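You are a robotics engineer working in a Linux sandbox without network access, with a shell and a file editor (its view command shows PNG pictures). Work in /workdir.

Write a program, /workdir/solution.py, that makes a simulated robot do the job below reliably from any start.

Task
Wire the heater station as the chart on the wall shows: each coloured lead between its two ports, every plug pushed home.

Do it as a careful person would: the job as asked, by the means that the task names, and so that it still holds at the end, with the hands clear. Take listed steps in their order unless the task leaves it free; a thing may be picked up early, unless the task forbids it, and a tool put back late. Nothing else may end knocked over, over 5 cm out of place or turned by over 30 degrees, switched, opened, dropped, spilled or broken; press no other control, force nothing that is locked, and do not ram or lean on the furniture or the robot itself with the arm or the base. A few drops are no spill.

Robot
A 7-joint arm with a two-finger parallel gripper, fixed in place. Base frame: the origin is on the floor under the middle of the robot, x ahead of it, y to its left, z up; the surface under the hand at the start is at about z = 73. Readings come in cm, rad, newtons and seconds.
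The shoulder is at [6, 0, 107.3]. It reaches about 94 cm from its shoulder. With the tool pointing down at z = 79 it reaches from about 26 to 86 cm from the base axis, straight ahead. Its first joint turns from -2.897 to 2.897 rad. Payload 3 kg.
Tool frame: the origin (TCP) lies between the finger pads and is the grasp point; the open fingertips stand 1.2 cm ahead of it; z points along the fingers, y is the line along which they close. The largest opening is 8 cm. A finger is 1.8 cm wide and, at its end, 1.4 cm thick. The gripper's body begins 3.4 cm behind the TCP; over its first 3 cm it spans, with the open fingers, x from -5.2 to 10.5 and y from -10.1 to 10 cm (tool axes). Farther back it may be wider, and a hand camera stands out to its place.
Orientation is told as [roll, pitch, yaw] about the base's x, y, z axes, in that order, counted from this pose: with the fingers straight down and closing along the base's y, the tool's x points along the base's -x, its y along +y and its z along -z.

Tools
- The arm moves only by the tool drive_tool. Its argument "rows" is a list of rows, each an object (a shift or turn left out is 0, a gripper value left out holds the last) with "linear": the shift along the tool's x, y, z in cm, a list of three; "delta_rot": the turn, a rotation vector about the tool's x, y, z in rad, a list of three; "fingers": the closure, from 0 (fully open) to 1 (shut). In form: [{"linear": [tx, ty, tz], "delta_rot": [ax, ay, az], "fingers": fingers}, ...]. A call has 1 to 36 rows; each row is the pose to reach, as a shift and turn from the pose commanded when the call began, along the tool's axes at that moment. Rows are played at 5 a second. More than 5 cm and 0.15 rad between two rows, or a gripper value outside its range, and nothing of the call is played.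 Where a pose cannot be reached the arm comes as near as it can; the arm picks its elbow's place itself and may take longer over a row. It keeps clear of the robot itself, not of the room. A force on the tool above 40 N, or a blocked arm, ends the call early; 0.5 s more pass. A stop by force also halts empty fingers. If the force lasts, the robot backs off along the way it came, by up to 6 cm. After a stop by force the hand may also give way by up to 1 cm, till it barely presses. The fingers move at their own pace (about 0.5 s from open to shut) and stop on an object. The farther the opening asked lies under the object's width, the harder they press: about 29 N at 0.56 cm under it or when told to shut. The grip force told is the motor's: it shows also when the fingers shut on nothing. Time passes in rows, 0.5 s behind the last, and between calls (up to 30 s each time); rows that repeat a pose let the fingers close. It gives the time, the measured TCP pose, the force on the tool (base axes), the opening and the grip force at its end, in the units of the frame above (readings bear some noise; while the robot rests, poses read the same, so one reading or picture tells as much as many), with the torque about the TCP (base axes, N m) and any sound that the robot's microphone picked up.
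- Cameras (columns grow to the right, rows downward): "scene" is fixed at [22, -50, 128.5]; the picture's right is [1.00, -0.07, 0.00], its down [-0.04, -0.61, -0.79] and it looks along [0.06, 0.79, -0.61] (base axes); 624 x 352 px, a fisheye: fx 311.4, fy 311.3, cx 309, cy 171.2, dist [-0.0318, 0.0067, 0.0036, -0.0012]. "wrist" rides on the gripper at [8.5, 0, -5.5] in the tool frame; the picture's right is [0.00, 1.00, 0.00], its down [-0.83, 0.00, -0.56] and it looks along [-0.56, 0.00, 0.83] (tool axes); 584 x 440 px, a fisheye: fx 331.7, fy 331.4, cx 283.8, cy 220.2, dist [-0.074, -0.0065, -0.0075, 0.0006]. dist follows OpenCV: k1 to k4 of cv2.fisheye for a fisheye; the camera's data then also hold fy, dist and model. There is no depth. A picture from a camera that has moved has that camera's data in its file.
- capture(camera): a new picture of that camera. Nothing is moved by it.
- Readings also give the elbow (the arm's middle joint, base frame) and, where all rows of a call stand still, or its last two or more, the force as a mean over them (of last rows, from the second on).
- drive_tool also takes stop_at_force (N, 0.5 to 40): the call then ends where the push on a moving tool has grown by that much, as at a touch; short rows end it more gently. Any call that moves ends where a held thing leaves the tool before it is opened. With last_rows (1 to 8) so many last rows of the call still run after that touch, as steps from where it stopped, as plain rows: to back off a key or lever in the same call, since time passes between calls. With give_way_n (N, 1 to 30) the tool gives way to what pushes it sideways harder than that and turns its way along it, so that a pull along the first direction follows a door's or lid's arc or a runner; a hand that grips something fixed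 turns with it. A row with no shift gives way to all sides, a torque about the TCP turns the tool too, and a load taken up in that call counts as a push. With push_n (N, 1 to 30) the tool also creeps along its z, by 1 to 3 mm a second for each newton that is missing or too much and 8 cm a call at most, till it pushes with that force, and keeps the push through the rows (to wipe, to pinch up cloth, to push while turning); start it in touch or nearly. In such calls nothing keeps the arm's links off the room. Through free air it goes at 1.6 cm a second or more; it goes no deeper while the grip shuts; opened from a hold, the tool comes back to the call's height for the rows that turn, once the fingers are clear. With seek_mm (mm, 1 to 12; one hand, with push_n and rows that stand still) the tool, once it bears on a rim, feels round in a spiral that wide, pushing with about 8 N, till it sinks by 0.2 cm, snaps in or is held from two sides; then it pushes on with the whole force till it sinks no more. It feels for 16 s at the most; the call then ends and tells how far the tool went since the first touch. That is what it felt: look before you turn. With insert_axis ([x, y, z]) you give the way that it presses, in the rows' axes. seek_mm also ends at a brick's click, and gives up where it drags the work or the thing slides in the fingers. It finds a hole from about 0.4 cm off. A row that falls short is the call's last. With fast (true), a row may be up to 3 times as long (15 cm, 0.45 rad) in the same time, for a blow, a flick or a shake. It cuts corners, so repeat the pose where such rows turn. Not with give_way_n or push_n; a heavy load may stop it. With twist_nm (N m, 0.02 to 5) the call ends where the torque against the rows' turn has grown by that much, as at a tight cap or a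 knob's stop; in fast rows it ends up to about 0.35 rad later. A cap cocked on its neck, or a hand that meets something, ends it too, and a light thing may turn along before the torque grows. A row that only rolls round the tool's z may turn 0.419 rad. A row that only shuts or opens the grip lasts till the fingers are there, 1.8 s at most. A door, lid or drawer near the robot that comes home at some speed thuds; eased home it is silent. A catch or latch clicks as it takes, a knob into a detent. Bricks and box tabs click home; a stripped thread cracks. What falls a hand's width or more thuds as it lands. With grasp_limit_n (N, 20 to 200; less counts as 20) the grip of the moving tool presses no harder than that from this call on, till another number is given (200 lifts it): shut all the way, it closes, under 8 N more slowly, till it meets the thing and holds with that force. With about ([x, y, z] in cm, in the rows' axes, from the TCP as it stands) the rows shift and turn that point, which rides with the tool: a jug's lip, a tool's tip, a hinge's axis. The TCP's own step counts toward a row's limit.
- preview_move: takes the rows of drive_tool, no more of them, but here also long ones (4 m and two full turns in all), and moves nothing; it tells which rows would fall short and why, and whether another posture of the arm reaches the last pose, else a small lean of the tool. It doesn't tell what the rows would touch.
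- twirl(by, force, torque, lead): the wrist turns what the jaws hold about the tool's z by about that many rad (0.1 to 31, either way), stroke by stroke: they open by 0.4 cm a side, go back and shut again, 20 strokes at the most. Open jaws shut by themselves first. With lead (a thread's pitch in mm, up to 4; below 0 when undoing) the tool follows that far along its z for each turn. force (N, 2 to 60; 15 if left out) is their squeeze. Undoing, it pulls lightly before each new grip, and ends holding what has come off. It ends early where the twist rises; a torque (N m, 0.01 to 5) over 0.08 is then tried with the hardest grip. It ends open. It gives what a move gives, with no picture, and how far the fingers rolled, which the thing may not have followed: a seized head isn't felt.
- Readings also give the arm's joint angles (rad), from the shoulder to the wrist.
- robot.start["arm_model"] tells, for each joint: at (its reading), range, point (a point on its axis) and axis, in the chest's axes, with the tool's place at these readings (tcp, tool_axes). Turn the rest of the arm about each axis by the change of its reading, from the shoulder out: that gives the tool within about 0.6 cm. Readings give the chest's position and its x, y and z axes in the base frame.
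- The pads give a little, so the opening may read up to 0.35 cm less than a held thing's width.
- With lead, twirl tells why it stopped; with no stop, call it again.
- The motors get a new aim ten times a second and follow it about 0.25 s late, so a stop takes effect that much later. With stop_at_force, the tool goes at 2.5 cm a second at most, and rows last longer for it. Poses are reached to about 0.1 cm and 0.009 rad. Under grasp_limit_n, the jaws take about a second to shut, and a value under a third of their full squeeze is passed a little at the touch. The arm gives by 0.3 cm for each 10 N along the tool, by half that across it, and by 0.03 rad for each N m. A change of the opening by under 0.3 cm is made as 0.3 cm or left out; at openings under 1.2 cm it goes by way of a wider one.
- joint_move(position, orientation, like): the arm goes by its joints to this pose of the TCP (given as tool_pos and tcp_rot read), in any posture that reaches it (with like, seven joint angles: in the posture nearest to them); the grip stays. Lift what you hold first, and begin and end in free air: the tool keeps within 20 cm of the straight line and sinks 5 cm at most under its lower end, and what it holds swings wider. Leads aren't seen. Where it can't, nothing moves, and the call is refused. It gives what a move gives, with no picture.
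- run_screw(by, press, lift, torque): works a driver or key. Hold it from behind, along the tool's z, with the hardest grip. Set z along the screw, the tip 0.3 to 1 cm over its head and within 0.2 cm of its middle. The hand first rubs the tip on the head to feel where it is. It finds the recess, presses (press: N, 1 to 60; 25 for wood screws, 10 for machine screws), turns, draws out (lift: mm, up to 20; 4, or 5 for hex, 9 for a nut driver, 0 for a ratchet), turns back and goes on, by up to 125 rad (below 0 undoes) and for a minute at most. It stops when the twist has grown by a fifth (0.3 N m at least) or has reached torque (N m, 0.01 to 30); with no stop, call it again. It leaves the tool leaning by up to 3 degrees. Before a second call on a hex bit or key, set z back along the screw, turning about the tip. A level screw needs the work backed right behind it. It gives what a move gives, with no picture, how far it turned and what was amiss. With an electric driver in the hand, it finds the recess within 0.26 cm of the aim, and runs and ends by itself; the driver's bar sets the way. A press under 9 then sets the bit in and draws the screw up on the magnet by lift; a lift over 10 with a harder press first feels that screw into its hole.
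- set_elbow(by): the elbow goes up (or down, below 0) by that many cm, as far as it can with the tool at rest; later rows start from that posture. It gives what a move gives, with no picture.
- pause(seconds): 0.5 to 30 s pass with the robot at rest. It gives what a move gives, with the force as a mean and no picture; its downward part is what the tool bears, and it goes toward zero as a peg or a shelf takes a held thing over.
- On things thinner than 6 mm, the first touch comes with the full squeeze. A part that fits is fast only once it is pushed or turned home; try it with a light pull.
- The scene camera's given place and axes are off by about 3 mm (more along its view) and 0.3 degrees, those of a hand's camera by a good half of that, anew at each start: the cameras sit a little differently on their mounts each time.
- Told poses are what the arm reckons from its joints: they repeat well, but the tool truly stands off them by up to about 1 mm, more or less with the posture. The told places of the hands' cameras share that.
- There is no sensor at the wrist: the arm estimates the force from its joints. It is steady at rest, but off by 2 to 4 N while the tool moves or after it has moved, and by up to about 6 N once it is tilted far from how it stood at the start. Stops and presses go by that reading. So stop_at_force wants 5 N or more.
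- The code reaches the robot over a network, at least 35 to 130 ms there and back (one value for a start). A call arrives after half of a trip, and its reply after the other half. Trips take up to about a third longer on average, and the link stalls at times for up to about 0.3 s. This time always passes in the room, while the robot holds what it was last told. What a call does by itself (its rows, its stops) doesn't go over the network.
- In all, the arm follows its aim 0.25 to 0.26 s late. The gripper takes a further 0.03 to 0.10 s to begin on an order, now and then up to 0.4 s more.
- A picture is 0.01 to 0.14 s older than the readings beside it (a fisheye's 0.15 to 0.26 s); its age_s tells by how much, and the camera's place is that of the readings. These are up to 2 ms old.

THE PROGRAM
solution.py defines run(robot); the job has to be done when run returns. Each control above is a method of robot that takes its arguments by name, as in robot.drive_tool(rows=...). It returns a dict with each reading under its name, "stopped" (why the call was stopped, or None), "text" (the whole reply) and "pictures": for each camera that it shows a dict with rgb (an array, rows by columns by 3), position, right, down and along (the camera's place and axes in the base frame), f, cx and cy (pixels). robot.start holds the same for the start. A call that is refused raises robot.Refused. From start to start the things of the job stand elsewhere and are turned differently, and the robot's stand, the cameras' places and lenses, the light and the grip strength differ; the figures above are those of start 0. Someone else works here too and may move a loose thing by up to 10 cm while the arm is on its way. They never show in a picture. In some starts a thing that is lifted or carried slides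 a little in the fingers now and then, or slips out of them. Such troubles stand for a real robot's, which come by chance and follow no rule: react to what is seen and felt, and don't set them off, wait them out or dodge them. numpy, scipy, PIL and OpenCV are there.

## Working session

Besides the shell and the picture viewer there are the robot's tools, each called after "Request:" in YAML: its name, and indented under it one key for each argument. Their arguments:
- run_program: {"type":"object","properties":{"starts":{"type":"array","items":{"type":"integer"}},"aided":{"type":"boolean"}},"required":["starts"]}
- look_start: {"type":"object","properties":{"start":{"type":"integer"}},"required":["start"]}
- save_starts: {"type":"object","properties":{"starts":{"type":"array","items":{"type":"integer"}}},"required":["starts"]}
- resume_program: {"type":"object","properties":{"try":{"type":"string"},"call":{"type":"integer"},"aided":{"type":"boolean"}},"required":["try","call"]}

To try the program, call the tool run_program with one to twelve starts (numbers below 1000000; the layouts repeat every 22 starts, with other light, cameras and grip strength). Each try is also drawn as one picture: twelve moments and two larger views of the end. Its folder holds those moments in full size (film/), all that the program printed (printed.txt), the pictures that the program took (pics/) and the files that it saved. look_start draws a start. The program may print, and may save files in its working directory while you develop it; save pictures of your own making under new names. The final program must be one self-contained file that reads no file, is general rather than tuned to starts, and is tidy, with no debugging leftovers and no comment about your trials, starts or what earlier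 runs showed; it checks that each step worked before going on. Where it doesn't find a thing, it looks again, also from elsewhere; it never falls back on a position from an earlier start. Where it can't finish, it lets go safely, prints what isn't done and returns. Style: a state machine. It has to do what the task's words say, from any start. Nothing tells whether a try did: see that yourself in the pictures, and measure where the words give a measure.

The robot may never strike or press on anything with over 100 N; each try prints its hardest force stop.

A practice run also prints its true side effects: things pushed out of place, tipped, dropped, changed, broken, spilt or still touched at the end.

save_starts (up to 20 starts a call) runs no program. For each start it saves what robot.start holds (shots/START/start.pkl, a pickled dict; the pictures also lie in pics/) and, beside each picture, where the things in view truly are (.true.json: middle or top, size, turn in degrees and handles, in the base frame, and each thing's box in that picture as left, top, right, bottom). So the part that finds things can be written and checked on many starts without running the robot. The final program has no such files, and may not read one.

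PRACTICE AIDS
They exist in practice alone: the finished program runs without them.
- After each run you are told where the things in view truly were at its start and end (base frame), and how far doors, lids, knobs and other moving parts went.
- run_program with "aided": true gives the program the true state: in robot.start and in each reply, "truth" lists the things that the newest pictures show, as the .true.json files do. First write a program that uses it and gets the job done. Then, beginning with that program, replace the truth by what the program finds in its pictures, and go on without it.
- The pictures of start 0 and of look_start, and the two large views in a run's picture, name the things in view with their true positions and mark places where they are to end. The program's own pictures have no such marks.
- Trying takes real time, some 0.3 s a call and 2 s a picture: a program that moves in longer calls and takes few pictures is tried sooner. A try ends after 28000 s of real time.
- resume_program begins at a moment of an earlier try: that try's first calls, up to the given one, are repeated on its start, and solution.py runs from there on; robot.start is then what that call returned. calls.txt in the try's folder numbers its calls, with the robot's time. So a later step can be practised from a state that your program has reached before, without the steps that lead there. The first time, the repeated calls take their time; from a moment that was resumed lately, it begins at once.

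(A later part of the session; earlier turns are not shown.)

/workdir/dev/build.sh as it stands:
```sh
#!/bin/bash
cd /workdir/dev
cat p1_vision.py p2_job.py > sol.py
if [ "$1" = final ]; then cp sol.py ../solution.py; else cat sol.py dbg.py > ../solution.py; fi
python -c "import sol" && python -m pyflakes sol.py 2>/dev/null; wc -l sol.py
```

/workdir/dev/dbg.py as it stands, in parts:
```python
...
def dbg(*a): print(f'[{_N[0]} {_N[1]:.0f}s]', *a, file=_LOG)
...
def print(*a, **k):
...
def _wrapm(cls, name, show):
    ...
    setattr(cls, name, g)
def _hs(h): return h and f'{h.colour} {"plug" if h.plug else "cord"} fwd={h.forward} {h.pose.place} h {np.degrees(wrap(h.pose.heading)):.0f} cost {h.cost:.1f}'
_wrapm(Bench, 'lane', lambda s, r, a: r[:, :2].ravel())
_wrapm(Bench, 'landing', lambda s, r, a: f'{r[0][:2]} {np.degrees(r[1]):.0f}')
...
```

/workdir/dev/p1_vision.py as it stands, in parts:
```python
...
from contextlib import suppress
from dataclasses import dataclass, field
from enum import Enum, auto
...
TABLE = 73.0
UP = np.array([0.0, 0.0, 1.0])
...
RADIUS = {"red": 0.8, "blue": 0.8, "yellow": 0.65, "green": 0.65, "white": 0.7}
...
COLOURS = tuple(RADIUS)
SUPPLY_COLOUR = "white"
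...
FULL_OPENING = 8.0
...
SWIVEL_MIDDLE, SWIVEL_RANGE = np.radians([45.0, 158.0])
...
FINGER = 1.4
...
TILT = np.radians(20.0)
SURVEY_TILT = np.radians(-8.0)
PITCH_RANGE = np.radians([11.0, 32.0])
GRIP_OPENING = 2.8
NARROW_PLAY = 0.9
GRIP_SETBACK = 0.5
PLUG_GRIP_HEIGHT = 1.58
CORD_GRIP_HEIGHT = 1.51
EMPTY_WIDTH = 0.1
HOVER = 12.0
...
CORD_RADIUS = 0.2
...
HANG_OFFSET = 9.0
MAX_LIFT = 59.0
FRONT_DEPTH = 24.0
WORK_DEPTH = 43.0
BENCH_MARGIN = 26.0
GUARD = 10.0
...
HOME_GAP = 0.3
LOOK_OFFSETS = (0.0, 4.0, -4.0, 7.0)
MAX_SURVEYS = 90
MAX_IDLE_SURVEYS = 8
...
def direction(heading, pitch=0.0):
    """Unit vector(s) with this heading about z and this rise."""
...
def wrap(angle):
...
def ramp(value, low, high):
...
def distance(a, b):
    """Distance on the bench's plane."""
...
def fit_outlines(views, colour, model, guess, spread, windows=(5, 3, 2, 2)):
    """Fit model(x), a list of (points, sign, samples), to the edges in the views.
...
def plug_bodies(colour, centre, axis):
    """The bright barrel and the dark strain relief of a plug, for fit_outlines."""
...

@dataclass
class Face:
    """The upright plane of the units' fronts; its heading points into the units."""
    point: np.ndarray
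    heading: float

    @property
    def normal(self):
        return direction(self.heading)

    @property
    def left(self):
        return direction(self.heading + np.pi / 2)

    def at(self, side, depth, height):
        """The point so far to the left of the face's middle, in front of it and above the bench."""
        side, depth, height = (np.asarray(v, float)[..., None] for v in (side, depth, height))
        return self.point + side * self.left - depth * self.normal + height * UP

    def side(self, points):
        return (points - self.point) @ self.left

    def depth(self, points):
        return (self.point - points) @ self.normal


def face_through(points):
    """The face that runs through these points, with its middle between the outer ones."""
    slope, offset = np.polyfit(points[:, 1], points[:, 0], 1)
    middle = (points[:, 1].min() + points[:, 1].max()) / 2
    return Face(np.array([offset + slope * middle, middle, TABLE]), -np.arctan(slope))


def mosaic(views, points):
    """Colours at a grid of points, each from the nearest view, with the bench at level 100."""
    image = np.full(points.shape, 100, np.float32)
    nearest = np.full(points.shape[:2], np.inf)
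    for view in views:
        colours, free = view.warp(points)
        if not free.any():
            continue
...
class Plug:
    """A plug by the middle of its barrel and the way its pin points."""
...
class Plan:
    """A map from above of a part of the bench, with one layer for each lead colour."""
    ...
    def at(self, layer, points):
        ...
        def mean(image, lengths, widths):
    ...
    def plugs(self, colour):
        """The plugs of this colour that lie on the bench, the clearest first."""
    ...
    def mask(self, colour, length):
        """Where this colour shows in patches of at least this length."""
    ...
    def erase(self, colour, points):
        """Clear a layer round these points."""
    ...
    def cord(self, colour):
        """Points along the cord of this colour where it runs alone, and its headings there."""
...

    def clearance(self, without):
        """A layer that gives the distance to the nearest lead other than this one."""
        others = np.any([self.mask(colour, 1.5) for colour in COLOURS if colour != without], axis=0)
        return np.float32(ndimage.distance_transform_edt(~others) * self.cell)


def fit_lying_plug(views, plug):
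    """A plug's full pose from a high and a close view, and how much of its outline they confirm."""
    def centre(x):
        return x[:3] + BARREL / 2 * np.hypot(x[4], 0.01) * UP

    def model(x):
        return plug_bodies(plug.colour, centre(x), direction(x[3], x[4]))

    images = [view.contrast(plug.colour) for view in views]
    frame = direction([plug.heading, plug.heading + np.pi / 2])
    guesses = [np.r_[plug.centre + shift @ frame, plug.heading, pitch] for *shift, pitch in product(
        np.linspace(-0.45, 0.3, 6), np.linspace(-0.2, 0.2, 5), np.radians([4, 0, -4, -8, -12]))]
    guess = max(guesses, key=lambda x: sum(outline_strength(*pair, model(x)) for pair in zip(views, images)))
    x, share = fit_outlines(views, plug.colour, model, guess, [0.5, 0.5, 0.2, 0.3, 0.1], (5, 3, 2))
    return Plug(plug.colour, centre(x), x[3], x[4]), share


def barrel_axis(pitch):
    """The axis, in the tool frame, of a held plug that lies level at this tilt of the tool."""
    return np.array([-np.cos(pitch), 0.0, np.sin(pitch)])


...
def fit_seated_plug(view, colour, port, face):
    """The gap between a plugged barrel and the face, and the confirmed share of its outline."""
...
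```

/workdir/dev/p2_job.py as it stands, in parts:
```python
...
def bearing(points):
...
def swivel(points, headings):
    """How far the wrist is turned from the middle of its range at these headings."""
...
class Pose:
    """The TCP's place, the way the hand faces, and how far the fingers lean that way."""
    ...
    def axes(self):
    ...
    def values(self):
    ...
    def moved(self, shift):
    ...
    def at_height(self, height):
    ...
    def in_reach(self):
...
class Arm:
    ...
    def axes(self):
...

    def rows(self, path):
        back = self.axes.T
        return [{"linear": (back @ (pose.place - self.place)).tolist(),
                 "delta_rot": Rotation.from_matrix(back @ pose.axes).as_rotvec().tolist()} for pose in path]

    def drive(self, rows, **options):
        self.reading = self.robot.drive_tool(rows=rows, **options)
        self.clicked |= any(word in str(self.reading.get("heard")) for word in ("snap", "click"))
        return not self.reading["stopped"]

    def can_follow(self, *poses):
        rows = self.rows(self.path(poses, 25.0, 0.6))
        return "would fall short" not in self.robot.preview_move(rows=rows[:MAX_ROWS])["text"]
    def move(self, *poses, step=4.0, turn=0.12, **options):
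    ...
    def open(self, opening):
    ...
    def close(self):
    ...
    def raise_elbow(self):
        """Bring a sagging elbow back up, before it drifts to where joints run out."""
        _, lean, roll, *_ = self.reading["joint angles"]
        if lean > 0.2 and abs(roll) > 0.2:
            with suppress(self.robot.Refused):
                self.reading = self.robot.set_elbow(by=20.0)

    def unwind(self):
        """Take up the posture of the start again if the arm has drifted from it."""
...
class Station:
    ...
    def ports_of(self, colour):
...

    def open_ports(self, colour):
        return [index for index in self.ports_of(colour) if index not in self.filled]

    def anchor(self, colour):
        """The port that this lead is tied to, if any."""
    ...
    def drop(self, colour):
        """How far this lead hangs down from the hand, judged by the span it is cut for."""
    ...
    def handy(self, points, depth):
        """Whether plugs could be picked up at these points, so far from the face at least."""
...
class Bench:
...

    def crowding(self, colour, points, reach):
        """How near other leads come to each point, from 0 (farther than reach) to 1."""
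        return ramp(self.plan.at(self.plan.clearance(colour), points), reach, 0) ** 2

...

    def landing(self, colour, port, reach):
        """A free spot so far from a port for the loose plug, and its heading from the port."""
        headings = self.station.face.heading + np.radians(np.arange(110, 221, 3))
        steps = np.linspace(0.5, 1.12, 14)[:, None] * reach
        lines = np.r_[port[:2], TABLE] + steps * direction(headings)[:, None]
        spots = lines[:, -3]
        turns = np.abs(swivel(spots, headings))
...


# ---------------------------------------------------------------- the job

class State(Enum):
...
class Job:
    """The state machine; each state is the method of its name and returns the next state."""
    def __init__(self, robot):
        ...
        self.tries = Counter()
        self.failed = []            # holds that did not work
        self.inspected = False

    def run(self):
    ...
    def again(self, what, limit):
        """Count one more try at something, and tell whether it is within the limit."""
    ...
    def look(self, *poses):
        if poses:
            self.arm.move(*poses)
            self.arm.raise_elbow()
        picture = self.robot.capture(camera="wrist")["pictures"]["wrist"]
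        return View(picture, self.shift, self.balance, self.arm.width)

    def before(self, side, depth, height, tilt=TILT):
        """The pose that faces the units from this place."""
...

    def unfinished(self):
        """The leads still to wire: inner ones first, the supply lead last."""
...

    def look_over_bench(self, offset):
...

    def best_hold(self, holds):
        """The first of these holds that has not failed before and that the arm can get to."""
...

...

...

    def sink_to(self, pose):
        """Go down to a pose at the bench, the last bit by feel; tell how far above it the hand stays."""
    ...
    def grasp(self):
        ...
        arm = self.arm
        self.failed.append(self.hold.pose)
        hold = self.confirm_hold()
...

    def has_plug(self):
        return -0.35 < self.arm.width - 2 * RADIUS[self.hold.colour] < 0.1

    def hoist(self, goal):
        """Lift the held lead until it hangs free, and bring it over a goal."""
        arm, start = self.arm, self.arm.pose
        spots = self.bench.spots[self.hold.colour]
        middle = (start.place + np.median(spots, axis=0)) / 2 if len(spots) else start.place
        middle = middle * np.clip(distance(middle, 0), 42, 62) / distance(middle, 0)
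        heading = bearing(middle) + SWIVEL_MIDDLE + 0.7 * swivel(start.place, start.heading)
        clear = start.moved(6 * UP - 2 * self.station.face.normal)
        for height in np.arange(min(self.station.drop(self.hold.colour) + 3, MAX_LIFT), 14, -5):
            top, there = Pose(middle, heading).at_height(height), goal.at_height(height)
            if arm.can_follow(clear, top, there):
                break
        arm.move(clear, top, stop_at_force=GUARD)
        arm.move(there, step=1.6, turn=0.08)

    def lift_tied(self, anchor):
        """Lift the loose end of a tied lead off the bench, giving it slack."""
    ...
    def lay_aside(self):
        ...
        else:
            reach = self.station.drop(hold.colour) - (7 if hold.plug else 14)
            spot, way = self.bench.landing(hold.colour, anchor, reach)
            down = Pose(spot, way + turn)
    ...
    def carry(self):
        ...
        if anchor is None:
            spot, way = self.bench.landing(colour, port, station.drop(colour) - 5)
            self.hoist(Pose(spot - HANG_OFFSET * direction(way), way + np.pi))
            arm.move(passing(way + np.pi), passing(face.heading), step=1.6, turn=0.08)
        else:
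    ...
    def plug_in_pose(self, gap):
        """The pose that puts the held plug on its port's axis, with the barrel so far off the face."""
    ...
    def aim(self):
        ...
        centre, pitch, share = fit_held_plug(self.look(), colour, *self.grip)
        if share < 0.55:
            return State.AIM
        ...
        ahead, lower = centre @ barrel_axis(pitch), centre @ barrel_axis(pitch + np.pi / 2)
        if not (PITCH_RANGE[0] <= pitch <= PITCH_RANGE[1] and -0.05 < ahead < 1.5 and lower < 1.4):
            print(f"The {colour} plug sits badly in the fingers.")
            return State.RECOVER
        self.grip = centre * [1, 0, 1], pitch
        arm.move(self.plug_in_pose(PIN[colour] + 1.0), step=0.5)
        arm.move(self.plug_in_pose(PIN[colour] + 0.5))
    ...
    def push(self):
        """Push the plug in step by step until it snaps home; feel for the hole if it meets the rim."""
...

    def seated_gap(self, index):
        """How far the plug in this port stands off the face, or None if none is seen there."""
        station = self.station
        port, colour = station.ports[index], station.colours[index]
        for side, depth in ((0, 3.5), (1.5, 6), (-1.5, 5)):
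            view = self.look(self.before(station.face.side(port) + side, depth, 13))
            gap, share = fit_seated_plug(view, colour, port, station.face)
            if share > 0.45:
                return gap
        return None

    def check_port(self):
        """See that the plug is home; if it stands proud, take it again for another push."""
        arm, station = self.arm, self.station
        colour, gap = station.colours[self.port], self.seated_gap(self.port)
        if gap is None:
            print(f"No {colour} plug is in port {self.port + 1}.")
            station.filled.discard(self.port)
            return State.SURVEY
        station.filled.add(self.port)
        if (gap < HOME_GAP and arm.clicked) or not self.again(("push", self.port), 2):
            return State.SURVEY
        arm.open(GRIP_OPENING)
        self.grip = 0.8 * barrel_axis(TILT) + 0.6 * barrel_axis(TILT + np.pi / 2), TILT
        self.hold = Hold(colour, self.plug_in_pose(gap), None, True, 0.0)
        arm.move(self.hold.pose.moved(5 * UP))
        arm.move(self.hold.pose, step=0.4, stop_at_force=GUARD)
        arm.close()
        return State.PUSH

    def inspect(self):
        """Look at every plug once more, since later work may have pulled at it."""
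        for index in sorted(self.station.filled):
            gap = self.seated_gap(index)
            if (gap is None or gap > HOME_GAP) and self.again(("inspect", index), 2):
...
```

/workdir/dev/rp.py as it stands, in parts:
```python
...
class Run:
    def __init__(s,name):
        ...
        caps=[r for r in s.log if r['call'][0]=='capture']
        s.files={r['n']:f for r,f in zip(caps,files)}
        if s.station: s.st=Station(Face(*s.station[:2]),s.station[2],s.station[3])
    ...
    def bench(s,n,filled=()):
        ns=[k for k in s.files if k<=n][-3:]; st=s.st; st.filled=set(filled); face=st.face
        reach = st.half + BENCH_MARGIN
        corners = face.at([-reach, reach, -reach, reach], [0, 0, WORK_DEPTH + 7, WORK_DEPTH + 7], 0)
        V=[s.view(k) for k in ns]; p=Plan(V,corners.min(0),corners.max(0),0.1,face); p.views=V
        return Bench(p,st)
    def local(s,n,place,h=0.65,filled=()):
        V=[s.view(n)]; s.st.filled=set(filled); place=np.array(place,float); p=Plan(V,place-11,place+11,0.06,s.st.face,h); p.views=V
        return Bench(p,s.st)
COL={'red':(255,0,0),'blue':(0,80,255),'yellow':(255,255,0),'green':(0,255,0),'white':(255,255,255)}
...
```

```bash
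cd /workdir/dev; python - <<'E'
s=open('p1_vision.py').read()
def cut(s,a,b,new):
    i=s.index(a); j=s.index(b,i) if b else len(s)
    return s[:i]+new+s[j:]
s=cut(s,"def fit_lying_plug","def barrel_axis",'''def fit_lying_plug(views, plug):
    """A plug's pose from close views, and how much of its outline they confirm.

    With one view the plug is taken to lie flat on the bench.
    """
    def model(x):
        return plug_bodies(plug.colour, x[:3], direction(x[3], x[4]))

    rise, pitch = (0.01, 0.005) if len(views) == 1 else (0.3, 0.1)
    x, share = fit_outlines(views, plug.colour, model, np.r_[plug.centre, plug.heading, plug.pitch],
                            [0.5, 0.5, rise, 0.3, pitch], (8, 5, 3, 2))
    return Plug(plug.colour, x[:3], x[3], x[4]), share


''')
open('p1_vision.py','w').write(s)

s=open('p2_job.py').read()
s=cut(s,"    def rows(self, path):","    def drive(self",'''    def rows(self, path):
        """The path in the tool's axes; the rotation vectors run on past half a turn."""
        back, last, rows = self.axes.T, np.array([0.0, 0.0, 0.0, 1.0]), []
        for pose in path:
            turn = Rotation.from_matrix(back @ pose.axes).as_quat()
            last = turn * np.copysign(1, turn @ last)
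            size = np.linalg.norm(last[:3]) + 1e-12
            rows.append({"linear": (back @ (pose.place - self.place)).tolist(),
                         "delta_rot": (last[:3] * 2 * np.arctan2(size, last[3]) / size).tolist()})
        return rows

''')
s=s.replace('''                self.reading = self.robot.set_elbow(by=20.0)
''','''                self.robot.set_elbow(by=20.0)
                self.reading = self.robot.pause(seconds=0.5)
''')
s=s.replace('''    def open_ports(self, colour):''','''    def is_due(self, colour, loose):
        """Whether this lead's turn has come: inner leads go first, the supply lead last."""
        left, right = self.ports_of(colour)
        return not any(colour == SUPPLY_COLOUR or left < min(self.ports_of(other)) < max(self.ports_of(other)) < right
                       and other != SUPPLY_COLOUR for other in loose if other != colour)

    def open_ports(self, colour):''')
s=cut(s,"@dataclass\nclass Hold:","    def crowding(self",'''@dataclass
class Hold:
    """A way to take a lead: by a plug, or by the cord so far from a plug."""
    colour: str
    pose: Pose
    plug: Plug = None
    forward: bool = True
    away: float = 0.0
    opening: float = GRIP_OPENING
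    cost: float = 0.0

    @property
    def ready(self):
        """Whether the plug would point ahead, so that it can be plugged in."""
        return self.plug is not None and self.forward

    def resembles(self, other):
        return (distance(self.pose.place, other.pose.place) < 2
                and abs(wrap(self.pose.heading - other.pose.heading)) < 0.6)


def plug_pose(plug, forward):
    """The pose that takes this plug; the fingers follow its slope part of the way."""
    height = max(plug.centre[2] - TABLE - RADIUS[plug.colour] - 0.15, 0) + PLUG_GRIP_HEIGHT
    place = plug.centre - GRIP_SETBACK * plug.axis * forward
    tilt = TILT + np.clip(0.5 * plug.pitch, -0.08, 0.08) * forward
    return Pose(place, plug.heading + np.pi * (not forward), tilt).at_height(height)


class Bench:
    """The loose leads as a plan shows them; margin is the room that the fingers are to have."""

    def __init__(self, plan, station, margin):
        self.plan, self.station, self.margin = plan, station, margin
        self.plugs = {}
        for colour in COLOURS:
            seated = [station.ports[index] for index in station.ports_of(colour) if index in station.filled]
            found = [plug for plug in plan.plugs(colour) if all(distance(plug.centre, port) > 5 for port in seated)]
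            self.plugs[colour] = found[:2 - len(seated)]
            for plug in self.plugs[colour] if colour != "white" else ():
                plan.erase("white", plug.pin)
        self.spots = {colour: plan.spots(colour) for colour in COLOURS}

    def crowds(self, colour, wired):
        """Whether this lead lies where the loop of another one would bury it."""
        station, face = self.station, self.station.face
        left, right = (face.side(station.ports[index]) for index in station.ports_of(wired))

        def count(points, depth):
            sides = face.side(points)
            return ((face.depth(points) < depth) & (sides < left + 8) & (sides > right - 8)).sum()

        centres = np.reshape([plug.centre for plug in self.plugs[colour]], (-1, 3))
        return count(centres, LOOP_DEPTH + 5) > 0 or count(self.spots[colour], LOOP_DEPTH - 3) > 60

    def covers(self, upper, lower):
        """Whether one lead lies across another in several places."""
        if min(len(self.spots[upper]), len(self.spots[lower])) == 0 or upper == lower:
            return False
        crossings = self.plan.crossings(upper, lower)
        return crossings > 1 and crossings > self.plan.crossings(lower, upper)

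    def touches(self, colour, other):
        """Whether this lead comes close to the other one."""
        spots = self.spots[colour]
        return colour != other and len(spots) > 0 and self.plan.at(self.plan.clearance([other]), spots).min() < 2.5

    def finger_room(self, hold):
        """The fingers' least distance from all that they are not meant to close on."""
        pose, plug = hold.pose, hold.plug
        frame = np.array([direction(pose.heading), direction(pose.heading + np.pi / 2)])
        bodies = [other.body for plugs in self.plugs.values() for other in plugs if other is not plug]
        foreign = np.concatenate([self.spots[c] for c in COLOURS if c != hold.colour] + bodies)
        if plug is not None:
            foreign = foreign[distance(foreign[:, None], plug.pin).min(1) > 0.6]
        ahead, across = np.abs((foreign - pose.place) @ frame.T - [0.4, 0]).T
        room = np.maximum(ahead - 0.9, across - hold.opening / 2 - FINGER).min(initial=3.0)
        ahead, across = np.abs((self.spots[hold.colour] - pose.place) @ frame.T - [0.4, 0]).T
        beside = np.abs(across - (hold.opening + FINGER) / 2) - FINGER / 2
        outside = across > (RADIUS[hold.colour] + 0.7 if plug else hold.opening / 2 - 0.1)
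        return min(room, np.maximum(ahead - 0.9, beside)[outside].min(initial=3.0))

    def rated(self, hold):
        """The hold with its best opening and its cost, or None if the hand has no room for it."""
        room = self.station.room(hold.pose)
        if room < 0.5 + min(self.margin, 0) / 3 or not hold.pose.in_reach():
            return None
        cost = hold.cost + 2 * ramp(room, 3, 0) + 3 * ramp(
            abs(swivel(hold.pose.place, hold.pose.heading)), 2.1, SWIVEL_RANGE)
        narrow = 2 * (RADIUS[hold.colour] if hold.plug else CORD_RADIUS + 0.05) + NARROW_PLAY
        options = []
        for opening, extra in ((GRIP_OPENING, 0.0), (narrow, 0.9)):
            fingers = self.finger_room(replace(hold, opening=opening))
            if fingers >= self.margin:
                options.append(replace(hold, opening=opening, cost=cost + extra + 6 * ramp(fingers, 1.2, -1.2)))
        return min(options, key=lambda option: option.cost, default=None)

    def plug_holds(self, colour):
        holds = [self.rated(Hold(colour, plug_pose(plug, forward), plug, forward, cost=3.0 * (not forward)))
                 for plug in self.plugs[colour] for forward in (True, False)]
        return sorted(filter(None, holds), key=lambda hold: hold.cost)

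    def cord_holds(self, colour):
        """Holds on the cord; those near a plug come first, as they unfold the lead."""
        holds, tied = [], self.station.anchor(colour) is not None
        for point, along in zip(*self.plan.cord(colour)):
            plug = min(self.plugs[colour], key=lambda p: distance(p.centre, point), default=None)
            away = distance(plug.centre, point) if plug else 12.0
            if tied and self.station.face.depth(point) < 10 and away >= 12:
                continue
            for skew, flip in product((0.0, -0.25, 0.25, -0.5, 0.5), (0.0, np.pi)):
                ahead = direction(along + skew + flip)
                pose = Pose(point + 0.2 * ahead, along + skew + flip).at_height(CORD_GRIP_HEIGHT)
                forward = plug is None or (plug.centre - point) @ ahead > 0
                cost = 10 + (0.6 if tied else 0.25) * abs(away - 6) + 3 * abs(skew)
                holds.append(self.rated(Hold(colour, pose, None, forward, away, cost=cost)))
        return sorted(filter(None, holds), key=lambda hold: hold.cost)

''')
s=s.replace("self.plan.at(self.plan.clearance(colour), points)","self.plan.at(self.plan.clearance(set(COLOURS) - {colour}), points)")
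s=cut(s,"    def landing(self","# ---------------------------------------------------------------- the job",'''    def landing(self, colour, port, reach, short=0.0):
        """A spot so far from a port for the loose plug, and its heading from the port.

        The bench is to be free round it, where the plug may come to lie so much short of it.
        """
        headings = self.station.face.heading + np.radians(np.arange(110, 221, 3))
        steps = np.r_[np.linspace(0.5, 0.8, 5) * reach, reach - short + np.linspace(-4, 4, 5)]
        lines = np.r_[port[:2], TABLE] + steps[:, None] * direction(headings)[:, None]
        turns = np.abs(swivel(lines[:, -3], headings))
        crowding = self.crowding(colour, lines, 6.0 + short)
        cost = (0.3 * crowding.mean(1) + crowding[:, -5:].mean(1) + ramp(turns, 1.7, 2.9)
                + 5 * (~self.station.handy(lines[:, -4:], min(FRONT_DEPTH, 0.55 * reach))).mean(1)
                + 0.1 * np.abs(headings - np.radians(150)))
        best = headings[np.argmin(cost)]
        return np.r_[port[:2], TABLE] + reach * direction(best), best


''')
s=s.replace('''        self.failed = []            # holds that did not work
        self.inspected = False
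''','''        self.tail = None            # where the rest of the held lead lies
        self.failed = []            # holds that did not work
        self.idle = 0               # surveys in a row that found nothing to pick up
''')
s=s.replace('''            self.arm.move(*poses)
            self.arm.raise_elbow()
        picture''','''            self.arm.move(*poses, poses[-1])
            self.arm.raise_elbow()
        picture''')
s=cut(s,"    def unfinished(self):","    def sink_to(self",'''    def look_over_bench(self):
        """A plan of the whole bench; after fruitless surveys from elsewhere, and less choosy."""
        station, face, arm = self.station, self.station.face, self.arm
        offset = LOOK_OFFSETS[self.idle % len(LOOK_OFFSETS)]
        arm.move(arm.pose.at_height(max(arm.place[2] - TABLE, 14)))
        arm.raise_elbow()
        sides = np.linspace(-1.1, 1.1, 4) * station.half * np.copysign(1, -face.side(arm.place)) + 2 * offset
        poses = [self.before(side, 28 + offset, 32, SURVEY_TILT) for side in sides]
        arm.move(poses[0])
        arm.open(FULL_OPENING)
        views = [self.look(), self.look(poses[1])]
        arm.unwind()
        views += [self.look(pose) for pose in poses[2:]]
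        reach = station.half + BENCH_MARGIN
        corners = face.at([-reach, reach, -reach, reach], [0, 0, WORK_DEPTH + 10, WORK_DEPTH + 10], 0)
        margin = 0.25 - 0.4 * max(self.idle - 1, 0)
        return Bench(Plan(views, corners.min(0), corners.max(0), 0.1, face), station, margin)

    def approach(self, pose):
        """The way from above the bench to a pose that overlooks this one."""
        face, above = self.station.face, pose.moved(HOVER * UP)
        side = np.clip(face.side(pose.place), -self.station.half - 5, self.station.half + 5)
        return Pose(face.at(side, max(face.depth(pose.place), 18), 27), pose.heading), above

    def best_hold(self, holds, surcharge=lambda colour: 0):
        """The cheapest of these holds that has not failed too often and that the arm can get to."""
        def failures(hold):
            return sum(hold.resembles(old) for old in self.failed)

        previews = 0
        for hold in sorted(holds, key=lambda hold: hold.cost + surcharge(hold.colour) + 2 * failures(hold)):
            if failures(hold) < 2 + self.idle // 3 and previews < 12:
                previews += 1
                if self.arm.can_follow(*self.approach(hold.pose), hold.pose):
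                    return hold
                self.failed += [hold] * 2
        return None

    def choose(self, loose):
        """The next hold, and whether it is for plugging in rather than for laying aside."""
        bench, station = self.bench, self.station
        tied = [c for c in loose if station.anchor(c) is not None]
        due = tied or [c for c in loose if station.is_due(c, loose)]
        covering = {c: [other for other in loose if other not in tied and bench.covers(other, c)] for c in loose}
        blocking = {c: [other for other in loose if other != c and self.tries[other, "aside"] < 2 and not tied
                        and (other in covering[c] or bench.crowds(other, c))] for c in due}

        def to_wire(colours):
            return self.best_hold([hold for c in colours for hold in bench.plug_holds(c) if hold.ready])

        def to_move(colours):
            def surcharge(colour):
                return 12 * len(covering[colour]) + 4 * self.tries[colour, "aside"]

            colours = {c for c in colours if self.tries[c, "aside"] < 12}
            colours |= {c for lower in colours for c in covering[lower] if self.tries[c, "aside"] < 3}
            return self.best_hold([hold for c in colours for hold in bench.plug_holds(c) + bench.cord_holds(c)],
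                                  surcharge)

        seen = [c for c in due if bench.plugs[c] or self.idle]
        steps = ((to_wire, [c for c in due if not blocking[c]]),
                 (to_move, sum(blocking.values(), [])),
                 (to_wire, due),
                 (to_move, seen),
                 (to_move, [c for c in loose if self.idle and any(bench.touches(c, other) for other in due)]),
                 (to_wire, [c for c in loose if self.idle > 4 and c != SUPPLY_COLOUR]))
        for find, colours in steps:
            hold = find(colours)
            if hold is not None:
                return hold, find is to_wire
        return None, False

    def survey(self):
        """Look over the bench and choose what to pick up, and for what."""
        loose = [colour for colour in COLOURS if self.station.open_ports(colour)]
        if not loose or self.idle >= MAX_IDLE_SURVEYS or not self.again("surveys", MAX_SURVEYS):
            return State.INSPECT
        self.port, self.bench = None, self.look_over_bench()
        self.hold, wiring = self.choose(loose)
        if self.hold is None:
            self.idle += 1
            return State.SURVEY
        if wiring:
            self.port = self.station.open_ports(self.hold.colour)[-1]
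        self.tail = np.median(np.vstack([self.bench.spots[self.hold.colour], self.hold.pose.place]), axis=0)
        return State.GRASP

    def confirm_hold(self):
        """Look at the chosen hold from close by; return it corrected, or None if it is gone."""
        hold = self.hold
        upper = self.look(*self.approach(hold.pose))
        plan = Plan([upper], hold.pose.place - 11, hold.pose.place + 11, 0.06, self.station.face,
                    RADIUS[hold.colour] if hold.plug else CORD_RADIUS)
        near = Bench(plan, self.station, self.bench.margin - 0.35)
        holds = filter(hold.resembles, (near.plug_holds if hold.plug else near.cord_holds)(hold.colour))
        new = next(holds, None)
        if new is None:
            return None
        self.arm.open(new.opening)
        self.arm.move(new.pose.moved(3.5 * UP), stop_at_force=GUARD)
        self.arm.raise_elbow()
        if new.plug is None:
            return replace(new, forward=hold.forward, away=hold.away)
        for views in ([upper, self.look()], [upper]):
            plug, share = fit_lying_plug(views, new.plug)
            if share > 0.4 and distance(plug.centre, new.plug.centre) < 1.0:
                return replace(new, pose=plug_pose(plug, new.forward), plug=plug)
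        return new

''')
s=cut(s,"        self.failed.append(self.hold.pose)","    def has_plug(self",'''        self.failed.append(self.hold)
        hold = self.confirm_hold()
        if hold is None:
            print(f"The {self.hold.colour} lead is not as it was seen from above.")
            return State.SURVEY
        self.hold = hold
        if self.sink_to(hold.pose) > 0.45:
            print(f"Something is in the way of the fingers at the {hold.colour} lead.")
            return State.SURVEY
        arm.close()
        if not (self.has_plug() if hold.plug else EMPTY_WIDTH < arm.width < 0.9):
            print(f"The fingers missed the {hold.colour} lead.")
            arm.open(hold.opening)
            return State.SURVEY
        self.failed.pop()
        self.idle = 0
        if self.port is None:
            return State.LAY_ASIDE
        self.grip = arm.axes.T @ (hold.plug.centre - arm.place) * [1, 0, 1], hold.pose.tilt - hold.plug.pitch
        return State.CARRY

''')
s=cut(s,"    def hoist(self","    def lift_tied(self",'''    def hoist(self, goal):
        """Lift the held lead until it hangs free, and bring it over a goal."""
        arm, start = self.arm, self.arm.pose
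        middle = (start.place + self.tail) / 2
        middle = middle * np.clip(distance(middle, 0), 42, 62) / distance(middle, 0)
        heading = bearing(middle) + SWIVEL_MIDDLE + 0.7 * swivel(start.place, start.heading)
        clear = start.moved(6 * UP - 2 * self.station.face.normal)
        full = min(self.station.drop(self.hold.colour) + 3, MAX_LIFT)
        ways = [(Pose(middle, heading).at_height(full - less), goal.at_height(full - less)) for less in (0, 5, 10)]
        top, there = next((way for way in ways if arm.can_follow(clear, *way)), ways[1])
        arm.move(clear, top, stop_at_force=GUARD)
        arm.move(there, step=1.6, turn=0.08)

''')
s=s.replace('''            reach = self.station.drop(hold.colour) - (7 if hold.plug else 14)
''','''            reach = max(self.station.drop(hold.colour) - 7 - 1.2 * hold.away, 16)
''')
s=s.replace('''station.drop(colour) - 5)
            self.hoist(Pose(spot - HANG_OFFSET * direction(way), way + np.pi))
''','''station.drop(colour) - 4, short=5.0)
            self.hoist(Pose(spot - HANG_OFFSET * direction(way), way + np.pi))
            self.tail = (spot + port) / 2
''')
s=s.replace("        if share < 0.55:","        if share < 0.5:")
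s=s.replace('''        if not (PITCH_RANGE[0] <= pitch <= PITCH_RANGE[1] and -0.05 < ahead < 1.5 and lower < 1.4):
            print(f"The {colour} plug sits badly in the fingers.")
            return State.RECOVER
        self.grip = centre * [1, 0, 1], pitch
''','''        tilt = np.clip(pitch, *PITCH_RANGE)
        if not (abs(tilt - pitch) < 0.03 and -0.05 < ahead < 1.5 and lower < 1.4):
            print(f"The {colour} plug sits badly in the fingers.")
            return State.RECOVER
        self.grip = centre * [1, 0, 1], tilt
''')
s=cut(s,"    def seated_gap(self","    def inspect(self",'''    def seated_gap(self, index):
        """How far the plug in this port stands off the face, or None if none is seen there."""
        station, gaps = self.station, []
        port, colour = station.ports[index], station.colours[index]
        for side, depth in ((0, 3.5), (1.5, 6), (-1.5, 5)):
            view = self.look(self.before(station.face.side(port) + side, depth, 13))
            gap, share = fit_seated_plug(view, colour, port, station.face)
            if share > 0.55:
                gaps.append(gap)
            if min(gaps, default=np.inf) < HOME_GAP:
                break
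        return min(gaps, default=None)

    def check_port(self):
        """See that the plug is home; if it stands proud, take it again for another push."""
        arm, station = self.arm, self.station
        colour, gap = station.colours[self.port], self.seated_gap(self.port)
        if gap is None and not arm.clicked:
            print(f"No {colour} plug is in port {self.port + 1}.")
            station.filled.discard(self.port)
            return State.SURVEY
        station.filled.add(self.port)
        pushed = arm.clicked or self.tries["push", self.port] > 0
        if gap is None or (gap < HOME_GAP and pushed) or not self.again(("push", self.port), 3):
            return State.SURVEY
        arm.open(GRIP_OPENING)
        self.grip = 0.8 * barrel_axis(TILT) + 0.6 * barrel_axis(TILT + np.pi / 2), TILT
        self.hold = Hold(colour, self.plug_in_pose(gap))
        arm.move(self.hold.pose.moved(5 * UP))
        arm.move(self.hold.pose, step=0.4, stop_at_force=GUARD)
        arm.close()
        return State.PUSH

''')
open('p2_job.py','w').write(s)
s=open('p1_vision.py').read()
s=s.replace("from dataclasses import dataclass, field","from dataclasses import dataclass, field, replace")
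s=s.replace("FRONT_DEPTH = 24.0","LOOP_DEPTH = 16.0\nFRONT_DEPTH = 24.0")
s=cut(s,"    def clearance(self","def fit_lying_plug",'''    def clearance(self, colours):
        """A layer that gives the distance to the nearest lead of these colours."""
        leads = np.any([self.mask(colour, 1.5) for colour in colours], axis=0)
        return np.float32(ndimage.distance_transform_edt(~leads) * self.cell)


''')
open('p1_vision.py','w').write(s)
s=open('rp.py').read()
s=s.replace("[-3:]; st","[-s.nv:]; st").replace("WORK_DEPTH + 7","WORK_DEPTH + 10").replace("return Bench(p,st)","return Bench(p,st,0.25)").replace("return Bench(p,s.st)","return Bench(p,s.st,-0.1)").replace("        s.files={","        s.nv=3 if name.startswith('011') else 4\n        s.files={")
open('rp.py','w').write(s)
s=open('dbg.py').read()
s=s.replace("cost {h.cost:.1f}'","cost {h.cost:.1f} o {h.opening:.1f}'")
s=s.replace("_wrapm(Bench, 'lane'","""_cov = Bench.covers
def _c2(s, a, b):
    r = _cov(s, a, b)
    if r: dbg('   covers', a, b)
    return r
Bench.covers = _c2
_wrapm(Bench, 'lane'""")
open('dbg.py','w').write(s)
E
./build.sh; python - <<'E'
from rp import *
import time
class FA:
    def can_follow(s,*a): return True
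def ch(r,n,filled):
    t=time.time(); j=Job.__new__(Job); j.arm=FA(); j.tries=Counter(); j.failed=[]; j.idle=0; j.bench=r.bench(n,filled); j.station=r.st
    loose=[c for c in COLOURS if j.station.open_ports(c)]
    h,w=j.choose(loose); print(n,h and (h.colour,h.pose.place,round(np.degrees(h.pose.heading)),h.plug is not None,h.forward,h.opening,round(h.cost,1)),w,'%.1fs'%(time.time()-t), {c:(len(j.bench.plug_holds(c)),len(j.bench.cord_holds(c))) for c in loose})
a=Run('011_start0'); b=Run('011_start1')
ch(a,47,()); ch(a,253,()); ch(a,282,()); ch(a,332,(2,)); ch(b,48,()); ch(b,376,(1,2))
E
```

```text
1486 sol.py
47 ('green', array([67.19, 36.01, 74.58]), -52, True, True, 2.8, np.float64(0.4)) False 1.8s {'red': (0, 10), 'blue': (0, 319), 'yellow': (4, 762), 'green': (2, 595), 'white': (4, 1303)}
253 ('green', array([67.2 , 36.  , 74.58]), -52, True, True, 2.8, np.float64(0.4)) False 1.4s {'red': (0, 10), 'blue': (4, 586), 'yellow': (4, 785), 'green': (2, 587), 'white': (3, 1205)}
282 ('green', array([67.17, 36.01, 74.58]), -53, True, True, 2.8, np.float64(0.5)) True 0.8s {'red': (2, 190), 'blue': (4, 564), 'yellow': (4, 786), 'green': (2, 576), 'white': (3, 1199)}
332 ('yellow', array([46.46, 20.91, 74.58]), -168, True, True, 2.8, np.float64(0.2)) True 0.9s {'red': (2, 212), 'blue': (4, 587), 'yellow': (2, 461), 'green': (2, 562), 'white': (3, 1186)}
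48 ('blue', array([65.19, -4.9 , 74.58]), -82, True, True, 2.8, np.float64(0.7)) False 2.0s {'red': (0, 756), 'blue': (2, 534), 'yellow': (4, 825), 'green': (0, 2), 'white': (2, 597)}
376 ('red', array([48.52, 43.51, 74.58]), -180, True, True, 2.8, np.float64(1.2)) True 0.8s {'red': (3, 954), 'blue': (4, 85), 'green': (0, 2), 'white': (3, 907)}
```

```bash
cd /workdir/dev; python - <<'E'
s=open('p2_job.py').read()
s=s.replace('''                return 12 * len(covering[colour]) + 4 * self.tries[colour, "aside"]
''','''                wirable = colour in due and any(hold.ready for hold in bench.plug_holds(colour))
                return 12 * len(covering[colour]) + 4 * self.tries[colour, "aside"] + 20 * wirable
''')
s=s.replace('''            return self.best_hold([hold for c in colours for hold in bench.plug_holds(c) + bench.cord_holds(c)],
                                  surcharge)
''','''            return self.best_hold([replace(hold, cost=hold.cost + extra) for c in colours for extra in [surcharge(c)]
                                   for hold in bench.plug_holds(c) + bench.cord_holds(c)])
''')
s=s.replace("def best_hold(self, holds, surcharge=lambda colour: 0):","def best_hold(self, holds):").replace("hold.cost + surcharge(hold.colour) + 2 * failures(hold)","hold.cost + 2 * failures(hold)")
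open('p2_job.py','w').write(s)
E
./build.sh; cat > summ.py <<'E'
import re,sys,glob
for pat in sys.argv[1:]:
  for d in sorted(glob.glob(f'/workdir/runs/{pat}*')):
    print('==',d.split('/')[-1]); line=''
    for l in open(d+'/dbg.txt'):
        m=re.match(r'\[(\d+) (\d+)s\] +(.*)',l)
        if not m: continue
        n,t,b=m.groups()
        g=re.match(r'SURVEY -> GRASP (\w+) (\w+) fwd=(\w+) \[ *(\S+) +(\S+) .* h (\S+) cost (\S+) o (\S+) port (\w+)',b)
        if g:
            if line: print(line)
            line=f"{n} {g[1]} {g[2]}{'' if g[3]=='True' else '-back'} {float(g[4]):.0f},{float(g[5]):.0f} h{g[6]} c{g[7]}{' n' if g[8]!='2.8' else ''} >{'aside' if g[9]=='None' else g[9]}"
        elif b.startswith('SURVEY -> SURVEY'): line+=f' IDLE@{n}'
        elif b.startswith('covers'): line+=' cov:'+''.join(w[0] for w in b.split()[1:])
        elif b.startswith('PRINT') and 'chart shows,' not in b: line+=f' !{n} '+b[6:70]
        elif b.startswith('fit_held'):
            g=re.search(r'pitch (\S+) exp (\S+) share (\S+)',b); line+=f' p{float(g[1]):.0f}/{float(g[2]):.0f}'+(f' s{g[3]}' if float(g[3])<0.6 else '')
        elif b.startswith('PUSH'):
            f=[int(x) for x in re.findall(r':(-?\d+)',b)]; line+=f" F{max(f)}{'*' if '* lat' in b else ' NOSNAP'}"
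        elif b.startswith('fit_seated'):
            g=re.search(r'gap (\S+) share (\S+)',b)
            if float(g[1])>0.2 or float(g[2])<0.6: line+=f' gap@{n} {g[1]}/{g[2]}'
        elif b.startswith('preview'): line+=' pv'
        elif 'stopped:' in b and 'stopped: None' not in b: line+=f' STOP@{n}'
        elif 'heard:' in b and not re.search(r'heard: (None|snap)',b): line+=f' HEARD@{n} '+b.split('heard:')[1][:20]
        elif b.startswith('FINISH'): line+=f' END {t}s'
    print(line.replace(' pv pv pv',' pv3'))
E
```

```text
1487 sol.py
```

Request:
run_program:
  starts: [1,4,5,7]

```text
start 1: the program ran to its end; ended at 1644 s after 907 calls; force stops 0; side effects: none; picture: runs/012_start1/film.png
truly, at the start (base frame, cm): red lead middle [67.0, -27.2, 73.3]; red plug middle [72.4, -14.4, 73.8], turned -42.0 degrees; red plug middle [76.4, -17.0, 73.8], turned -67.0 degrees; yellow lead middle [48.4, -37.0, 73.3]; yellow plug middle [52.6, -27.2, 73.6], turned -99.0 degrees; yellow plug middle [56.4, -30.1, 73.6], turned 171.0 degrees; blue lead middle [64.8, 6.8, 73.4]; blue plug middle [65.3, -7.0, 73.8], turned 8.0 degrees; blue plug middle [70.0, -6.0, 73.8], turned -165.0 degrees; green lead middle [66.7, 22.8, 73.3]; green plug middle [65.1, 12.2, 73.7], turned 81.0 degrees; green plug middle [69.6, 12.7, 73.6], turned -166.0 degrees; white lead middle [58.7, 10.6, 73.4]; white plug middle [49.5, -2.6, 73.7], turned 154.0 degrees; white plug middle [53.9, -4.1, 73.7], turned 155.0 degrees
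truly, at the end (base frame, cm): red lead middle [68.7, 17.7, 75.8]; red plug middle [79.3, 6.6, 77.2], turned 90.0 degrees; yellow lead middle [68.8, 18.1, 75.4]; yellow plug middle [78.5, 11.8, 77.2], turned -90.0 degrees; yellow plug middle [78.5, 22.9, 77.2], turned -90.0 degrees; blue lead middle [67.3, -14.9, 74.7]; blue plug middle [79.3, -26.1, 77.2], turned -90.0 degrees; blue plug middle [79.3, -3.8, 77.2], turned 91.0 degrees; green lead middle [75.4, -12.4, 75.1]; green plug middle [78.5, -20.1, 77.2], turned -91.0 degrees; green plug middle [78.5, -9.0, 77.2], turned -90.0 degrees; white lead middle [69.0, -17.6, 75.1]; white plug middle [78.3, 1.4, 77.2], turned -80.0 degrees; white plug middle [78.3, -37.1, 77.2], turned 88.0 degrees
truly, parts that move: brown mailer left inner wall turns from 90 (shut) to 0 (open) degrees: 0 at the start, 0 to 0 on the way, 0 at the end
The chart shows, from left to right: red, yellow, yellow, red, white, blue, green, green, blue, white
The red plug sits badly in the fingers.
All leads are wired as the chart shows.

start 4: the program ran to its end; ended at 1922 s after 1038 calls; force stops 1, the hardest at 40 N; side effects: none; picture: runs/012_start4/film.png
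truly, at the start (base frame, cm): red lead middle [72.8, -28.7, 73.3]; red plug middle [69.8, -15.3, 73.8], turned -7.0 degrees; red plug middle [74.6, -15.0, 73.8], turned -32.0 degrees; yellow lead middle [59.3, -43.4, 73.3]; yellow plug middle [52.5, -35.3, 73.6], turned -35.0 degrees; yellow plug middle [56.7, -33.1, 73.6], turned -125.0 degrees; blue lead middle [63.8, 15.5, 73.3]; blue plug middle [66.0, 1.9, 73.8], turned -108.0 degrees; blue plug middle [70.5, 3.4, 73.8], turned -143.0 degrees; green lead middle [60.8, 19.6, 73.6]; green plug middle [52.5, 14.0, 73.6], turned 154.0 degrees; green plug middle [56.5, 9.1, 73.7], turned -11.0 degrees; white lead middle [56.7, -0.3, 73.3]; white plug middle [50.3, -15.1, 73.7], turned -165.0 degrees; white plug middle [55.0, -14.8, 73.7], turned -1.0 degrees
truly, at the end (base frame, cm): red lead middle [67.4, 8.1, 74.7]; red plug middle [79.3, 18.9, 77.2], turned -90.0 degrees; red plug middle [79.3, -3.4, 77.2], turned -90.0 degrees; yellow lead middle [68.7, 7.2, 75.3]; yellow plug middle [78.5, 12.9, 77.2], turned 94.0 degrees; yellow plug middle [78.5, 1.8, 77.2], turned -94.0 degrees; blue lead middle [67.4, -25.1, 74.6]; blue plug middle [79.3, -36.1, 77.2], turned -89.0 degrees; blue plug middle [79.3, -13.8, 77.2], turned 87.0 degrees; green lead middle [68.8, -24.4, 75.1]; green plug middle [78.5, -30.1, 77.2], turned 84.0 degrees; green plug middle [78.5, -19.0, 77.2], turned -87.0 degrees; white lead middle [68.3, -26.3, 74.8]; white plug middle [78.3, -8.6, 77.2], turned 91.0 degrees; white plug middle [78.3, -47.0, 77.2], turned 91.0 degrees
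truly, parts that move: brown mailer left inner wall turns from 90 (shut) to 0 (open) degrees: 0 at the start, 0 to 0 on the way, 0 at the end; brown mailer left wall top turns from 90 (shut) to 0 (open) degrees: 0 at the start, 0 to 0 on the way, 0 at the end
The chart shows, from left to right: red, yellow, yellow, red, white, blue, green, green, blue, white
The white plug sits badly in the fingers.
LAY_ASIDE was cut short: the arm fell short of its aim
LAY_ASIDE was cut short: the arm fell short of its aim
No white plug is in port 10.
The white plug did not enter its port.
The white plug did not enter its port.
All leads are wired as the chart shows.

start 5: the program ran to its end; ended at 1422 s after 801 calls; force stops 0; side effects: none; picture: runs/012_start5/film.png
truly, at the start (base frame, cm): red lead middle [69.5, -30.8, 73.3]; red plug middle [68.4, -16.9, 73.8], turned -16.0 degrees; red plug middle [73.0, -17.9, 73.8], turned -95.0 degrees; yellow lead middle [67.9, -45.9, 73.3]; yellow plug middle [64.8, -35.8, 73.6], turned -69.0 degrees; yellow plug middle [69.6, -35.4, 73.6], turned -148.0 degrees; blue lead middle [70.7, 7.7, 73.4]; blue plug middle [70.5, -5.6, 73.8], turned -170.0 degrees; blue plug middle [74.8, -5.8, 73.8], turned -169.0 degrees; green lead middle [52.0, 21.8, 73.3]; green plug middle [54.9, 11.6, 73.6], turned -108.0 degrees; green plug middle [59.1, 14.0, 73.6], turned -116.0 degrees; white lead middle [60.8, 1.8, 73.4]; white plug middle [49.9, -9.8, 73.7], turned -36.0 degrees; white plug middle [53.9, -12.3, 73.7], turned -36.0 degrees
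truly, at the end (base frame, cm): red lead middle [68.6, 12.6, 76.1]; red plug middle [79.3, 1.6, 77.2], turned -90.0 degrees; red plug middle [79.3, 23.9, 77.2], turned 23.0 degrees; yellow lead middle [68.8, 12.5, 75.9]; yellow plug middle [78.5, 6.8, 77.2], turned -89.0 degrees; yellow plug middle [78.5, 17.9, 77.2], turned -90.0 degrees; blue lead middle [72.7, -18.2, 74.5]; blue plug middle [79.3, -8.8, 77.2], turned -85.0 degrees; blue plug middle [79.3, -31.1, 77.2], turned 90.0 degrees; green lead middle [75.2, -17.7, 74.8]; green plug middle [78.5, -14.0, 77.2], turned 91.0 degrees; green plug middle [78.5, -25.1, 77.2], turned -58.0 degrees; white lead middle [68.7, -22.4, 74.4]; white plug middle [78.3, -3.6, 77.2], turned -90.0 degrees; white plug middle [78.3, -42.1, 77.2], turned 90.0 degrees
truly, parts that move: brown mailer left inner wall turns from 90 (shut) to 0 (open) degrees: 0 at the start, 0 to 0 on the way, 0 at the end; brown mailer left wall top turns from 90 (shut) to 0 (open) degrees: 0 at the start, 0 to 0 on the way, 0 at the end; brown mailer left outer wall turns from 90 (shut) to 0 (open) degrees: 0 at the start, 0 to 0 on the way, 0 at the end; brown mailer left front ear turns from 90 (shut) to 0 (open) degrees: -0 at the start, -0 to -0 on the way, -0 at the end
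The chart shows, from left to right: red, yellow, yellow, red, white, blue, green, green, blue, white
All leads are wired as the chart shows.

start 7: the program ran to its end; ended at 1476 s after 886 calls; force stops 0; side effects: none; picture: runs/012_start7/film.png
truly, at the start (base frame, cm): red lead middle [77.4, -33.9, 73.3]; red plug middle [72.6, -22.6, 73.8], turned 30.0 degrees; red plug middle [76.5, -19.9, 73.8], turned -128.0 degrees; yellow lead middle [49.8, -32.9, 73.3]; yellow plug middle [51.2, -22.5, 73.6], turned -84.0 degrees; yellow plug middle [55.7, -24.2, 73.6], turned -174.0 degrees; blue lead middle [68.4, 6.2, 73.4]; blue plug middle [67.6, -7.5, 73.8], turned -174.0 degrees; blue plug middle [72.4, -7.0, 73.8], turned -172.0 degrees; green lead middle [66.7, 36.5, 73.3]; green plug middle [60.0, 28.3, 73.6], turned -164.0 degrees; green plug middle [64.2, 26.2, 73.6], turned -172.0 degrees; white lead middle [62.8, 7.0, 73.4]; white plug middle [50.7, -3.3, 73.7], turned -40.0 degrees; white plug middle [54.6, -6.3, 73.7], turned -37.0 degrees
truly, at the end (base frame, cm): red lead middle [69.4, 18.3, 76.6]; red plug middle [79.3, 28.9, 77.2], turned 93.0 degrees; red plug middle [79.3, 6.6, 77.2], turned 90.0 degrees; yellow lead middle [68.8, 17.2, 75.1]; yellow plug middle [78.5, 22.9, 77.2], turned 137.0 degrees; yellow plug middle [78.5, 11.8, 77.2], turned -93.0 degrees; blue lead middle [67.3, -15.2, 74.7]; blue plug middle [79.3, -26.1, 77.2], turned -90.0 degrees; blue plug middle [79.3, -3.8, 77.2], turned 79.0 degrees; green lead middle [75.3, -12.5, 75.1]; green plug middle [78.5, -9.0, 77.2], turned -52.0 degrees; green plug middle [78.5, -20.1, 77.2], turned 90.0 degrees; white lead middle [66.8, -18.0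, 74.6]; white plug middle [78.3, -37.1, 77.2], turned 89.0 degrees; white plug middle [78.3, 1.4, 77.2], turned -93.0 degrees
truly, parts that move: brown mailer left inner wall turns from 90 (shut) to 0 (open) degrees: 0 at the start, 0 to 0 on the way, 0 at the end; brown mailer left wall top turns from 90 (shut) to 0 (open) degrees: 0 at the start, 0 to 0 on the way, 0 at the end; brown mailer left outer wall turns from 90 (shut) to 0 (open) degrees: 0 at the start, 0 to 0 on the way, 0 at the end; brown mailer left back ear turns from 90 (shut) to 0 (open) degrees: 0 at the start, 0 to 0 on the way, 0 at the end
The chart shows, from left to right: red, yellow, yellow, red, white, blue, green, green, blue, white
The red lead is not as it was seen from above.
The red lead is not as it was seen from above.
All leads are wired as the chart shows.
```

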